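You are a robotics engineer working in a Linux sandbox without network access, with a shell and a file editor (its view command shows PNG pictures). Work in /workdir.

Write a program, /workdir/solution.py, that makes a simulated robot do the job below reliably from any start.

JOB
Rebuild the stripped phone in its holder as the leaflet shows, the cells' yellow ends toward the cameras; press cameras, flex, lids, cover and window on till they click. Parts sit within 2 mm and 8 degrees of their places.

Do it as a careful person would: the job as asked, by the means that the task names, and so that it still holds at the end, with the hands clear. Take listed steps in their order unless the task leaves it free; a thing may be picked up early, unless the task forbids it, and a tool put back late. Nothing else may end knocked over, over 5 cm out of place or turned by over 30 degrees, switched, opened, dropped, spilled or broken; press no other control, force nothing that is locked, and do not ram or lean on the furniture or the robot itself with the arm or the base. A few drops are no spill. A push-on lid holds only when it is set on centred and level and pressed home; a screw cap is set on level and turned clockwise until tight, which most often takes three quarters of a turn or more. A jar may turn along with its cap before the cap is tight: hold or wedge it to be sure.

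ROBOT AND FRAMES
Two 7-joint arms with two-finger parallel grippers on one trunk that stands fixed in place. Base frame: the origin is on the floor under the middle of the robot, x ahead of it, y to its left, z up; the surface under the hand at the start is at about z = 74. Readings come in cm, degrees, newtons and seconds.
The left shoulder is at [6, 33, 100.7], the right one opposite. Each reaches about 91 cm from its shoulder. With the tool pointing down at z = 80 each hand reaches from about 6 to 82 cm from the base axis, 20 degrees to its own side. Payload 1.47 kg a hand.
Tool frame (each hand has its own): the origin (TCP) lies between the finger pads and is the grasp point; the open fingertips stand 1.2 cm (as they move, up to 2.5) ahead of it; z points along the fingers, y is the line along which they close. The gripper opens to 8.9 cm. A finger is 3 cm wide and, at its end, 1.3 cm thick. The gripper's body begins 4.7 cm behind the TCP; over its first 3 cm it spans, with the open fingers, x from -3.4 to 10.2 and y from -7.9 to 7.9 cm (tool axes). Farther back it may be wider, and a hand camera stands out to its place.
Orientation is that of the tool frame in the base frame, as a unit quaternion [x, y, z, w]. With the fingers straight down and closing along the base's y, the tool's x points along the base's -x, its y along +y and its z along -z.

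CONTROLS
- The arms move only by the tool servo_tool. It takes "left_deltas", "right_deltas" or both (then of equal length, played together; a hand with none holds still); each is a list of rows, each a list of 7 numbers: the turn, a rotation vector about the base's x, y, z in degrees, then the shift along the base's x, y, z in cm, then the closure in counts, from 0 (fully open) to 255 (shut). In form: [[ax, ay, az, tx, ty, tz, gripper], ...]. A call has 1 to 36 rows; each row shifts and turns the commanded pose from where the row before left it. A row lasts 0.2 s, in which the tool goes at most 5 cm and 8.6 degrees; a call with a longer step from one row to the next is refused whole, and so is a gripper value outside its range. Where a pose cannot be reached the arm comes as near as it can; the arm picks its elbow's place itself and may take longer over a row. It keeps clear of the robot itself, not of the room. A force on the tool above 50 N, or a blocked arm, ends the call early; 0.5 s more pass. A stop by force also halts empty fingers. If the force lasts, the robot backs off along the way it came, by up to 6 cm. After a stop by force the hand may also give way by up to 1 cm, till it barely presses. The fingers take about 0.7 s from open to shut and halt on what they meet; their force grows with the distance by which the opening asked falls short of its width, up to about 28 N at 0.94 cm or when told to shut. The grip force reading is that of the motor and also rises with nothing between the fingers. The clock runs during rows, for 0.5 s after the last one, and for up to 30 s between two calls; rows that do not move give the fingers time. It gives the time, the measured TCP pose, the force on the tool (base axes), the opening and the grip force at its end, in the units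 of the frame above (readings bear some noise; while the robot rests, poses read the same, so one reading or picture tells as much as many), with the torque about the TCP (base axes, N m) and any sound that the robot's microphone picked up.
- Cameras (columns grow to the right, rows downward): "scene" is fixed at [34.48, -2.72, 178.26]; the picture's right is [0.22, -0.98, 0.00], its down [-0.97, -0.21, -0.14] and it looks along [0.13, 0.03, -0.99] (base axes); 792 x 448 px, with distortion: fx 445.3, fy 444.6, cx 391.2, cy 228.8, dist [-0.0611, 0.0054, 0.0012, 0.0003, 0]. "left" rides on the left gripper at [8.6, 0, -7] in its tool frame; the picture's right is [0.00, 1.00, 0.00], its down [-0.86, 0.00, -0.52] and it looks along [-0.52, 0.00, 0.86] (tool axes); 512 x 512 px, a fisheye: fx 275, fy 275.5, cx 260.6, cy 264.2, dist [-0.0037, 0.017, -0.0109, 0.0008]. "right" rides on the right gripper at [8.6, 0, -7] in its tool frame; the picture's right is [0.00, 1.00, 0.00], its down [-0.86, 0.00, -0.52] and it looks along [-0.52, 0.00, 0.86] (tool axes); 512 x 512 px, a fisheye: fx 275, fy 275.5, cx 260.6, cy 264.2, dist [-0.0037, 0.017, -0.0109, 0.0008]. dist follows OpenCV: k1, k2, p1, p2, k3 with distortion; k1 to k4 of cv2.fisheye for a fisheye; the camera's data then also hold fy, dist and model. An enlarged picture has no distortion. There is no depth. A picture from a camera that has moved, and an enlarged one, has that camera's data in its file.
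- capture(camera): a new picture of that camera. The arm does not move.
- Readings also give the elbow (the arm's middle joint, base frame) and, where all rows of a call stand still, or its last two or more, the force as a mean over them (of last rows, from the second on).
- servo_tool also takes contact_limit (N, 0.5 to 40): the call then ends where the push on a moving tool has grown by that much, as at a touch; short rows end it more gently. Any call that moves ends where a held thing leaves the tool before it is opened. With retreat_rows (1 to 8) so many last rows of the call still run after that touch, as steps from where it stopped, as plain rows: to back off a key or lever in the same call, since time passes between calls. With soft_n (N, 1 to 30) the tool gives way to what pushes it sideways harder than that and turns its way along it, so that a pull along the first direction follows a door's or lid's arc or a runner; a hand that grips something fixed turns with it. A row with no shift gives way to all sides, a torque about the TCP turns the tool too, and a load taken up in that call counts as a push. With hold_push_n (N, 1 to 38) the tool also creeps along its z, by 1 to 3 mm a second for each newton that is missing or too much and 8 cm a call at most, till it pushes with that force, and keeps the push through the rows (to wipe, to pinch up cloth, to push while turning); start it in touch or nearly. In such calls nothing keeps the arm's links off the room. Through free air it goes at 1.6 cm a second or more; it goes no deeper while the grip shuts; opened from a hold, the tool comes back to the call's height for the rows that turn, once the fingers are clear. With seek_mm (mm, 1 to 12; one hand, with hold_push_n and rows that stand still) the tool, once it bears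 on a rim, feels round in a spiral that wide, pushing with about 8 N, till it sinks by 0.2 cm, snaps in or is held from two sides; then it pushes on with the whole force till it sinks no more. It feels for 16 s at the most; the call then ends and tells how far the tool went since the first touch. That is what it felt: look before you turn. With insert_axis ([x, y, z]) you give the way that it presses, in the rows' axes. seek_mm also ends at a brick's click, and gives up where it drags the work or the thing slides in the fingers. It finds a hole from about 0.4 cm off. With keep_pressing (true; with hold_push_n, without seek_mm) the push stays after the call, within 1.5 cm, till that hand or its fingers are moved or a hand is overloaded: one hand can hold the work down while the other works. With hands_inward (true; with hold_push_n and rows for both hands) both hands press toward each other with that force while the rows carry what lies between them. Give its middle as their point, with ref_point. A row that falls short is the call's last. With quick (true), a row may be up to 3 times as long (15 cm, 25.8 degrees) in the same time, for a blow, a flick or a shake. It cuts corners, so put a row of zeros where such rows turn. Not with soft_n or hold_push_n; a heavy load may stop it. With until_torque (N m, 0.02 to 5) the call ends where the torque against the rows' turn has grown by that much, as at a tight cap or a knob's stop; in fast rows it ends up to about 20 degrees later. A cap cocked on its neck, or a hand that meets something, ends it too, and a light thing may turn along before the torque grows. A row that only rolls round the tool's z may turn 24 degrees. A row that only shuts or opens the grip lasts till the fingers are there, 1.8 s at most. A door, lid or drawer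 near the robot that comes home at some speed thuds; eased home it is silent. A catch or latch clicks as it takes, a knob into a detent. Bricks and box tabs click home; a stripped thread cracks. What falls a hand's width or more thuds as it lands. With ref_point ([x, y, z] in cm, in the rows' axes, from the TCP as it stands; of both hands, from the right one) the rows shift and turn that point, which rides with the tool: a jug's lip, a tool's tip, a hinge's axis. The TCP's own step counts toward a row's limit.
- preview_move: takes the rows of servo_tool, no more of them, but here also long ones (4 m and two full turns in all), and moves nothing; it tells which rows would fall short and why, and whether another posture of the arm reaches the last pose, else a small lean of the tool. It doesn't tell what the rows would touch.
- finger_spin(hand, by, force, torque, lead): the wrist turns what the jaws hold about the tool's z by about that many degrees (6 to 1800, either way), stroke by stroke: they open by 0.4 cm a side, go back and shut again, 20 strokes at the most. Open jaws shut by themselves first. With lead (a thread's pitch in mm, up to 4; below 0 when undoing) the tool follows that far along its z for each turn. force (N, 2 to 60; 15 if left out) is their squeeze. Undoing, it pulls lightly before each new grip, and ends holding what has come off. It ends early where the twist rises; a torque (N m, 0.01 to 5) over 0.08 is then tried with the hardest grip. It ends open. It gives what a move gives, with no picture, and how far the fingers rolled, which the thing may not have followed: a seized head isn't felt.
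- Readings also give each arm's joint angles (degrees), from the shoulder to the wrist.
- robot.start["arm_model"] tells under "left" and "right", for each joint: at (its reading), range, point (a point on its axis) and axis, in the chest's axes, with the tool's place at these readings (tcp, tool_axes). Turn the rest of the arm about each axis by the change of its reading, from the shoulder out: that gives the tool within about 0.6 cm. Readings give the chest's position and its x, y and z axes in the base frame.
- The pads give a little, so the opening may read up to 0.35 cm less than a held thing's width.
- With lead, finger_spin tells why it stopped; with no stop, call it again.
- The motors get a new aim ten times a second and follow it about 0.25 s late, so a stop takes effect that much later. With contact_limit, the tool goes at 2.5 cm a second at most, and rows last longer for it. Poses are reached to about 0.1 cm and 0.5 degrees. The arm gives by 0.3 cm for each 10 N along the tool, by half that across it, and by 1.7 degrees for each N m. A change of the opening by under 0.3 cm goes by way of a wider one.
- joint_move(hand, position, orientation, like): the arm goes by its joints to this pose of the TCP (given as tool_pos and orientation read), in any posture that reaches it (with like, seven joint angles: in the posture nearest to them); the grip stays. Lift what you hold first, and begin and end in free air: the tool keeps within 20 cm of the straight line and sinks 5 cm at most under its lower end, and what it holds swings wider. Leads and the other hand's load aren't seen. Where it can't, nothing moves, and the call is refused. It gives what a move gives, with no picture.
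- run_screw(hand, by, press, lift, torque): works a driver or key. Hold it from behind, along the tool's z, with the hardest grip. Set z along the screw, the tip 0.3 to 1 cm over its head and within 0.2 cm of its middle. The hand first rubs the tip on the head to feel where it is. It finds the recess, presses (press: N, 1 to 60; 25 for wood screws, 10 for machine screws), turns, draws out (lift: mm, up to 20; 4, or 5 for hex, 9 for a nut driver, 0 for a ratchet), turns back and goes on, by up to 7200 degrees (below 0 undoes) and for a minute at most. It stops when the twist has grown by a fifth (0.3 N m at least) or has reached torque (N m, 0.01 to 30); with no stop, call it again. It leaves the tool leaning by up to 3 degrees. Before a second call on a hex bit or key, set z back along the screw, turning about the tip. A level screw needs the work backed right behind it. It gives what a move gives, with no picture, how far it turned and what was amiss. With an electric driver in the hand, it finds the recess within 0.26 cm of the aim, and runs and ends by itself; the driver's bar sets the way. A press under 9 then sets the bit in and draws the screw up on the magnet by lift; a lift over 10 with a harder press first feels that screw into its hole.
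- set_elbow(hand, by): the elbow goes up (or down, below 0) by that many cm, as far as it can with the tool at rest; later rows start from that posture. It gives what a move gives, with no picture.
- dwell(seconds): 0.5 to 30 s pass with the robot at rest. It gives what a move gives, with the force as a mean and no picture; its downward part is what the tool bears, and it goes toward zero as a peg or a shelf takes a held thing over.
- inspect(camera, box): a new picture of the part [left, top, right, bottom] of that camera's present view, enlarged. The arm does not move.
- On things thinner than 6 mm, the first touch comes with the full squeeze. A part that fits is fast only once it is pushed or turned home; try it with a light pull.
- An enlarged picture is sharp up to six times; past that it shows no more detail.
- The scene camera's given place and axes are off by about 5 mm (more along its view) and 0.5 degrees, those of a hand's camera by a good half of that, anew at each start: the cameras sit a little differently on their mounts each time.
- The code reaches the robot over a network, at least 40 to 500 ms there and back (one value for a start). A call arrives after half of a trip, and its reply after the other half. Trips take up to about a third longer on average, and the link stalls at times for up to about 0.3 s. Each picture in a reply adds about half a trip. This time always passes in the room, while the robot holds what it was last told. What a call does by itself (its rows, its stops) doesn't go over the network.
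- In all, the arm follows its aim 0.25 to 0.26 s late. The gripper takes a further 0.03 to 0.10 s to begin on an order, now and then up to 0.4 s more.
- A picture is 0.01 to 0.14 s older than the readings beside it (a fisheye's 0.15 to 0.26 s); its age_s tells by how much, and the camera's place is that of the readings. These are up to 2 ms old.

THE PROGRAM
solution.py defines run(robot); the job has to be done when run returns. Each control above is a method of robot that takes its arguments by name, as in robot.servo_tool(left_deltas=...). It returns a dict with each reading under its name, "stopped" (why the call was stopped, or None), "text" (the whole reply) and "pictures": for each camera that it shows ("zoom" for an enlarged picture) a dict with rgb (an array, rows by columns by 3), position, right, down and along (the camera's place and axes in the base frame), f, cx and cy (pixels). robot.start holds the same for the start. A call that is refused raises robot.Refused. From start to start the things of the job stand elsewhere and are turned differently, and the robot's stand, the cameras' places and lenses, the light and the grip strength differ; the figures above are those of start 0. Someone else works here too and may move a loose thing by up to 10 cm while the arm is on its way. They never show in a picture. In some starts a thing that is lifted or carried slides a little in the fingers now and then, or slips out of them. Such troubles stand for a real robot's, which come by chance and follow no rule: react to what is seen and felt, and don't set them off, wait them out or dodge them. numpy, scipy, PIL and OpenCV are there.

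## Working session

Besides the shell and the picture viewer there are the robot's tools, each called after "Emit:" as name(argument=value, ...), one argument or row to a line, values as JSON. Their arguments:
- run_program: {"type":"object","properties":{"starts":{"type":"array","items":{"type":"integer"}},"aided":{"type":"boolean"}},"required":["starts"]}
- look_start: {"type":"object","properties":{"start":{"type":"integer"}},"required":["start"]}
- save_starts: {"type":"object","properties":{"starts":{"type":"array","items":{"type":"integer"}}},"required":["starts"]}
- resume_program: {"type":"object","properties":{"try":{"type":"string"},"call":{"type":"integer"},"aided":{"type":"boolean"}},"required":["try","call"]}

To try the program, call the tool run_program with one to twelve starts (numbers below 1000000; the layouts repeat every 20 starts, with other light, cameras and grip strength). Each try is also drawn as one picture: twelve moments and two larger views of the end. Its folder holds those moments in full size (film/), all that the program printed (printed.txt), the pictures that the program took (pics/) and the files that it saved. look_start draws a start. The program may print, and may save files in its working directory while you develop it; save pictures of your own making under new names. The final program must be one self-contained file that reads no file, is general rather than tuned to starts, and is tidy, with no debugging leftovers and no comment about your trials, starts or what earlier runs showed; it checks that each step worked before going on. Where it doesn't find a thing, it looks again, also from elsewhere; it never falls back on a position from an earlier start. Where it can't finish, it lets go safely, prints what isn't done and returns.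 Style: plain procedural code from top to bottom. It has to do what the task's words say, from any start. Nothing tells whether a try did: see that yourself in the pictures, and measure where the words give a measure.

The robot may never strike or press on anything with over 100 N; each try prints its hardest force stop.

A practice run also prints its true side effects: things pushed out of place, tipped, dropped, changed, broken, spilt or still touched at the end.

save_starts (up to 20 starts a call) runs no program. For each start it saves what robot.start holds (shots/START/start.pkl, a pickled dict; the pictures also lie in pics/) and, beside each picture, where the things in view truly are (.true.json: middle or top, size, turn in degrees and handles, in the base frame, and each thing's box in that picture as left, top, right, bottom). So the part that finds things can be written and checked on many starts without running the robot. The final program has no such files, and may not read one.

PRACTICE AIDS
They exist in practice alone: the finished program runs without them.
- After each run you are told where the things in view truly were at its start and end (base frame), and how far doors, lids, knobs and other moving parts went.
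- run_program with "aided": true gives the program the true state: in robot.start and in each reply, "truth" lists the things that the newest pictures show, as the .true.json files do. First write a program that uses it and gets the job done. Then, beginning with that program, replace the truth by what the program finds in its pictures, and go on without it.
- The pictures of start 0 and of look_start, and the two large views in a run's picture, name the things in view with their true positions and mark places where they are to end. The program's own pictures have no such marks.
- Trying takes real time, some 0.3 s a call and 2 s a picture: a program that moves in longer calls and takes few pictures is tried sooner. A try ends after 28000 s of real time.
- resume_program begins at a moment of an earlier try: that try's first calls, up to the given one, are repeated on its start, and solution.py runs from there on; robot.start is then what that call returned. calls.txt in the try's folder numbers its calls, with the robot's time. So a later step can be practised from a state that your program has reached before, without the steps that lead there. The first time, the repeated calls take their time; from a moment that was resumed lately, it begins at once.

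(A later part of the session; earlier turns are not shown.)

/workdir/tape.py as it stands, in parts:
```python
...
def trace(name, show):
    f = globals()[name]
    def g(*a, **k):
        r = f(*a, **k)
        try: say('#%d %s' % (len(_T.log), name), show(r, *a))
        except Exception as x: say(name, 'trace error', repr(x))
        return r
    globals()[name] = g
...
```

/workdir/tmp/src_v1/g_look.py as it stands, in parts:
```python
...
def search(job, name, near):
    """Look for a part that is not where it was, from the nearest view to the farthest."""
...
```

Emit:
run_program(
  starts=[60,63,65,68,72,74],
  aided=true,
)

```text
start 60: the program ran to its end; ended at 1695 s after 962 calls; force stops 0; side effects: none; picture: runs/029_start60/film.png
truly, at the start (base frame, cm): battery cell middle [50.4, -20.3, 74.3], turned 76.0 degrees; battery cell middle [48.6, 17.2, 74.3], turned -134.0 degrees; earpiece middle [73.3, -13.8, 74.3], turned -9.0 degrees; main board middle [66.1, 20.4, 74.3], turned 138.0 degrees; usb board middle [54.8, 19.4, 74.3], turned 140.0 degrees; loudspeaker middle [40.8, 0.5, 74.3], turned 135.0 degrees; vibration motor middle [43.1, -14.0, 74.3], turned 133.0 degrees; wide camera middle [57.1, -13.8, 74.4], turned -172.0 degrees; zoom camera middle [43.9, 24.8, 74.4], turned 138.0 degrees; flex bridge middle [63.3, -12.5, 74.3], turned 46.0 degrees; copper shield lid middle [41.0, 1.7, 74.6], turned -139.0 degrees; speaker lid middle [49.4, 9.0, 74.2], turned 138.0 degrees; teal back cover middle [64.5, -28.8, 74.5], turned 87.0 degrees; camera window middle [72.6, -19.9, 74.2], turned 155.0 degrees; end guide middle [41.8, 42.5, 75.1], turned -87.0 degrees; end guide middle [48.0, 42.6, 75.1], turned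 -94.0 degrees
truly, at the end (base frame, cm): battery cell middle [52.6, -1.3, 76.9], turned -90.0 degrees; battery cell middle [52.5, 1.4, 76.9], turned -90.0 degrees; main board middle [56.9, -0.9, 76.9], turned -90.0 degrees; usb board middle [48.4, 0.2, 76.9], turned -90.0 degrees; loudspeaker middle [48.4, -1.8, 76.9], turned 90.0 degrees; vibration motor middle [48.3, 2.0, 76.9], turned 70.0 degrees; wide camera middle [58.7, 1.8, 77.0], turned -1.0 degrees; zoom camera middle [57.0, 1.8, 77.0], turned 91.0 degrees; flex bridge middle [52.5, 0.0, 77.1], turned 90.0 degrees; copper shield lid middle [57.1, -1.2, 77.1], turned -90.0 degrees; speaker lid middle [48.4, -1.8, 77.1], turned 90.0 degrees; teal back cover middle [53.5, 0.0, 77.1], turned -90.0 degrees; camera window middle [57.9, 1.9, 77.6], turned -90.0 degrees; laminating mould middle [48.0, 62.5, 76.6], turned -90.0 degrees; end guide middle [41.8, 42.5, 75.1], turned -87.0 degrees; end guide middle [48.0, 42.6, 75.1], turned -94.0 degrees
cpu 263 calls 962 t 1695

start 63: the program ran to its end; ended at 3387 s after 1605 calls; force stops 0; side effects: none; picture: runs/029_start63/film.png
truly, at the start (base frame, cm): battery cell middle [39.6, 10.3, 74.3], turned -26.0 degrees; battery cell middle [70.2, 19.6, 74.3], turned 175.0 degrees; earpiece middle [58.0, 9.8, 74.3], turned 116.0 degrees; main board middle [35.1, -1.2, 74.3], turned -137.0 degrees; usb board middle [33.9, -29.3, 74.3], turned 150.0 degrees; loudspeaker middle [54.6, 11.6, 74.3], turned 162.0 degrees; vibration motor middle [37.0, -12.5, 74.3], turned 6.0 degrees; front camera middle [69.4, 2.2, 74.3], turned -97.0 degrees; wide camera middle [69.4, 8.7, 74.4], turned 9.0 degrees; zoom camera middle [43.2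, 3.8, 74.4], turned 137.0 degrees; flex bridge middle [69.7, -14.8, 74.3], turned 21.0 degrees; copper shield lid middle [61.8, 11.9, 74.2], turned 13.0 degrees; speaker lid middle [73.8, 9.1, 74.2], turned 91.0 degrees; teal back cover middle [55.0, -27.9, 74.5], turned -107.0 degrees; camera window middle [43.6, -17.1, 74.2], turned 117.0 degrees; end guide middle [43.0, 37.6, 75.1], turned -94.0 degrees
truly, at the end (base frame, cm): battery cell middle [47.6, -6.4, 76.9], turned -90.0 degrees; battery cell middle [79.7, 19.0, 74.3], turned -180.0 degrees; earpiece middle [54.1, -5.2, 76.9], turned 88.0 degrees; main board middle [52.0, -5.9, 76.9], turned -90.0 degrees; usb board middle [43.4, -4.8, 76.9], turned -90.0 degrees; loudspeaker middle [43.5, -6.8, 76.9], turned -90.0 degrees; vibration motor middle [43.3, -3.0, 76.9], turned 41.0 degrees; front camera middle [54.1, -7.0, 76.9], turned 179.0 degrees; wide camera middle [53.8, -3.2, 77.0], turned 180.0 degrees; zoom camera middle [52.1, -3.2, 77.0], turned 89.0 degrees; flex bridge middle [47.5, -5.0, 77.1], turned 90.0 degrees; copper shield lid middle [52.2, -6.2, 77.1], turned 90.0 degrees; speaker lid middle [43.5, -6.8, 77.1], turned -90.0 degrees; teal back cover middle [50.5, -0.4, 76.3], turned -88.0 degrees; camera window middle [43.6, -17.1, 74.2], turned 117.0 degrees; laminating mould middle [43.0, 57.5, 76.6], turned -90.0 degrees
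Stopped: the cover could not be fitted. Not done: cover, window
cpu 886 calls 1605 t 3387

start 65: the program ran to its end; ended at 1559 s after 963 calls; force stops 0; side effects: none; picture: runs/029_start65/film.png
truly, at the start (base frame, cm): battery cell middle [32.1, 29.3, 74.3], turned 58.0 degrees; battery cell middle [55.6, 12.2, 74.3], turned -67.0 degrees; earpiece middle [25.8, -10.9, 74.3], turned 9.0 degrees; main board middle [42.0, 20.2, 74.3], turned -164.0 degrees; usb board middle [30.7, 8.9, 74.3], turned -53.0 degrees; loudspeaker middle [44.0, 9.8, 74.3], turned -143.0 degrees; vibration motor middle [28.1, 21.2, 74.3], turned -93.0 degrees; wide camera middle [60.5, -5.9, 74.4], turned -7.0 degrees; zoom camera middle [32.0, 16.7, 74.4], turned -144.0 degrees; flex bridge middle [45.3, -15.8, 74.3], turned -114.0 degrees; copper shield lid middle [55.4, -11.2, 74.2], turned -16.0 degrees; speaker lid middle [42.3, 26.5, 74.2], turned 9.0 degrees; teal back cover middle [33.6, -18.9, 74.5], turned 5.0 degrees; camera window middle [62.9, 0.2, 74.2], turned 63.0 degrees; end guide middle [26.8, 42.5, 75.1], turned -87.0 degrees; end guide middle [33.0, 42.6, 75.1], turned -94.0 degrees
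truly, at the end (base frame, cm): battery cell middle [37.5, -1.3, 76.9], turned -90.0 degrees; battery cell middle [37.5, 1.4, 76.9], turned -90.0 degrees; earpiece middle [44.1, -0.2, 76.9], turned -90.0 degrees; main board middle [42.0, -0.9, 76.9], turned -90.0 degrees; usb board middle [33.5, 0.2, 76.9], turned -90.0 degrees; loudspeaker middle [33.5, -1.8, 76.9], turned 91.0 degrees; vibration motor middle [33.3, 2.0, 76.9], turned 136.0 degrees; wide camera middle [43.7, 1.8, 77.0], turned 90.0 degrees; zoom camera middle [42.0, 1.8, 77.0], turned 0.0 degrees; flex bridge middle [37.5, 0.0, 77.1], turned -90.0 degrees; copper shield lid middle [42.2, -1.2, 77.1], turned -90.0 degrees; speaker lid middle [33.5, -1.8, 77.1], turned 90.0 degrees; teal back cover middle [38.5, 0.0, 77.1], turned -90.0 degrees; camera window middle [42.9, 1.9, 77.6], turned 90.0 degrees; laminating mould middle [33.0, 62.5, 76.6], turned -90.0 degrees; end guide middle [33.0, 42.6, 75.1], turned -94.0 degrees
cpu 252 calls 963 t 1558

start 68: the program ran to its end; ended at 1913 s after 924 calls; force stops 0; side effects: none; picture: runs/029_start68/film.png
truly, at the start (base frame, cm): battery cell middle [26.3, 3.1, 74.3], turned 31.0 degrees; battery cell middle [45.6, 18.9, 74.3], turned 95.0 degrees; earpiece middle [56.9, 7.6, 74.3], turned -21.0 degrees; main board middle [43.2, 10.9, 74.3], turned 50.0 degrees; usb board middle [28.3, 17.7, 74.3], turned 99.0 degrees; loudspeaker middle [61.5, -0.2, 74.3], turned -93.0 degrees; vibration motor middle [28.0, -13.8, 74.3], turned -98.0 degrees; front camera middle [26.3, 25.3, 74.3], turned 8.0 degrees; wide camera middle [35.3, 4.8, 74.4], turned -17.0 degrees; zoom camera middle [40.3, 3.9, 74.4], turned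 83.0 degrees; flex bridge middle [28.5, -30.7, 74.3], turned 123.0 degrees; copper shield lid middle [25.7, -4.1, 74.2], turned -13.0 degrees; speaker lid middle [57.2, -19.7, 74.2], turned -80.0 degrees; teal back cover middle [41.1, -24.9, 74.5], turned -50.0 degrees; camera window middle [34.4, 16.1, 74.2], turned 169.0 degrees; parts rest middle [53.5, -5.0, 74.5], turned -90.0 degrees
truly, at the end (base frame, cm): battery cell middle [37.5, -3.6, 76.9], turned -90.0 degrees; battery cell middle [37.6, -6.4, 76.9], turned -90.0 degrees; main board middle [42.0, -5.9, 76.9], turned -90.0 degrees; usb board middle [33.5, -4.8, 76.9], turned -90.0 degrees; loudspeaker middle [33.5, -6.8, 76.9], turned 90.0 degrees; vibration motor middle [33.3, -3.0, 76.9], turned -153.0 degrees; front camera middle [44.1, -7.1, 76.9], turned 90.0 degrees; wide camera middle [43.8, -3.2, 77.0], turned 90.0 degrees; zoom camera middle [42.1, -3.2, 77.0], turned 1.0 degrees; flex bridge middle [37.5, -5.0, 77.1], turned 90.0 degrees; copper shield lid middle [42.2, -6.2, 77.1], turned 90.0 degrees; speaker lid middle [33.5, -6.8, 77.1], turned -90.0 degrees; teal back cover middle [38.5, -5.0, 77.1], turned -90.0 degrees; camera window middle [43.0, -3.2, 77.6], turned 90.0 degrees; laminating mould middle [33.0, 57.5, 76.6], turned -90.0 degrees; cover glass middle [51.3, 56.5, 75.2], turned -92.0 degrees
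cpu 315 calls 924 t 1913

start 72: the program ran to its end; ended at 1673 s after 906 calls; force stops 0; side effects: none; picture: runs/029_start72/film.png
truly, at the start (base frame, cm): battery cell middle [36.0, 26.7, 74.3], turned -107.0 degrees; battery cell middle [34.4, 6.3, 74.3], turned -145.0 degrees; earpiece middle [40.4, 18.1, 74.3], turned -77.0 degrees; main board middle [35.4, -13.9, 74.3], turned 116.0 degrees; usb board middle [51.7, -18.5, 74.3], turned 32.0 degrees; loudspeaker middle [58.4, -16.1, 74.3], turned -101.0 degrees; vibration motor middle [43.6, -16.4, 74.3], turned -95.0 degrees; front camera middle [51.1, 21.4, 74.3], turned 35.0 degrees; wide camera middle [49.5, 7.6, 74.4], turned -27.0 degrees; zoom camera middle [50.2, 12.5, 74.4], turned 103.0 degrees; flex bridge middle [50.0, -24.9, 74.3], turned -135.0 degrees; copper shield lid middle [36.8, 24.4, 74.6], turned 90.0 degrees; speaker lid middle [44.4, -17.8, 74.5], turned 8.0 degrees; teal back cover middle [51.4, -35.0, 74.5], turned 73.0 degrees; camera window middle [35.9, -27.7, 74.2], turned 82.0 degrees; end guide middle [44.2, 37.5, 75.1], turned -88.0 degrees
truly, at the end (base frame, cm): battery cell middle [42.6, -6.4, 76.9], turned -90.0 degrees; battery cell middle [42.5, -3.6, 76.9], turned -90.0 degrees; earpiece middle [49.1, -5.2, 76.9], turned 90.0 degrees; main board middle [47.0, -5.9, 76.9], turned -90.0 degrees; usb board middle [38.5, -4.8, 76.9], turned -90.0 degrees; loudspeaker middle [38.4, -6.8, 76.9], turned -90.0 degrees; vibration motor middle [38.3, -3.0, 76.9], turned -122.0 degrees; wide camera middle [48.8, -3.2, 77.0], turned 90.0 degrees; zoom camera middle [47.1, -3.2, 77.0], turned 91.0 degrees; flex bridge middle [42.5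, -5.0, 77.1], turned -90.0 degrees; copper shield lid middle [47.2, -6.2, 77.1], turned -90.0 degrees; speaker lid middle [38.4, -6.8, 77.1], turned -90.0 degrees; teal back cover middle [43.5, -5.0, 77.1], turned -90.0 degrees; camera window middle [48.0, -3.2, 77.6], turned -90.0 degrees; laminating mould middle [38.0, 57.5, 76.6], turned -90.0 degrees; end guide middle [31.8, 37.5, 75.1], turned -87.0 degrees
cpu 348 calls 906 t 1673

start 74: the program ran to its end; ended at 1264 s after 640 calls; force stops 0; side effects: none; picture: runs/029_start74/film.png
truly, at the start (base frame, cm): battery cell middle [43.8, 17.9, 74.3], turned 40.0 degrees; battery cell middle [33.2, 29.0, 74.3], turned 145.0 degrees; earpiece middle [59.0, -7.9, 74.3], turned -142.0 degrees; main board middle [27.2, 11.3, 74.3], turned 70.0 degrees; usb board middle [55.7, -18.2, 74.3], turned 171.0 degrees; loudspeaker middle [25.5, -10.8, 74.3], turned -149.0 degrees; vibration motor middle [53.3, 11.8, 74.3], turned 2.0 degrees; front camera middle [50.6, 18.7, 74.3], turned 17.0 degrees; wide camera middle [41.6, -15.5, 74.4], turned -69.0 degrees; zoom camera middle [43.1, 31.2, 74.4], turned 7.0 degrees; flex bridge middle [25.7, -3.6, 74.3], turned 160.0 degrees; copper shield lid middle [49.8, -14.3, 74.2], turned 94.0 degrees; speaker lid middle [34.7, 12.8, 74.2], turned -115.0 degrees; teal back cover middle [32.8, -23.1, 74.5], turned 108.0 degrees; camera window middle [44.6, -28.0, 74.2], turned -26.0 degrees; end guide middle [45.4, 42.5, 75.1], turned -92.0 degrees
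truly, at the end (base frame, cm): battery cell middle [37.3, 1.0, 77.4], turned -90.0 degrees; battery cell middle [37.6, 1.3, 76.9], turned -90.0 degrees; earpiece middle [59.0, -7.9, 74.3], turned -142.0 degrees; main board middle [27.2, 11.3, 74.3], turned 70.0 degrees; usb board middle [55.7, -18.2, 74.3], turned 171.0 degrees; loudspeaker middle [25.5, -10.8, 74.3], turned -149.0 degrees; vibration motor middle [53.3, 11.8, 74.3], turned 2.0 degrees; front camera middle [50.6, 18.7, 74.3], turned 17.0 degrees; wide camera middle [41.6, -15.5, 74.4], turned -69.0 degrees; zoom camera middle [43.1, 31.2, 74.4], turned 7.0 degrees; flex bridge middle [25.7, -3.6, 74.3], turned 160.0 degrees; copper shield lid middle [49.8, -14.3, 74.2], turned 94.0 degrees; speaker lid middle [34.7, 12.8, 74.2], turned -115.0 degrees; teal back cover middle [32.8, -23.1, 74.5], turned 108.0 degrees; camera window middle [44.6, -28.0, 74.2], turned -26.0 degrees; laminating mould middle [33.0, 62.5, 76.6], turned -90.0 degrees
Stopped: the left cell could not be fitted. Not done: left cell, right cell, front camera, earpiece, usb board, main board, zoom camera, wide camera, motor, loudspeaker, flex, speaker lid, copper lid, cover, window
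cpu 327 calls 640 t 1264
```

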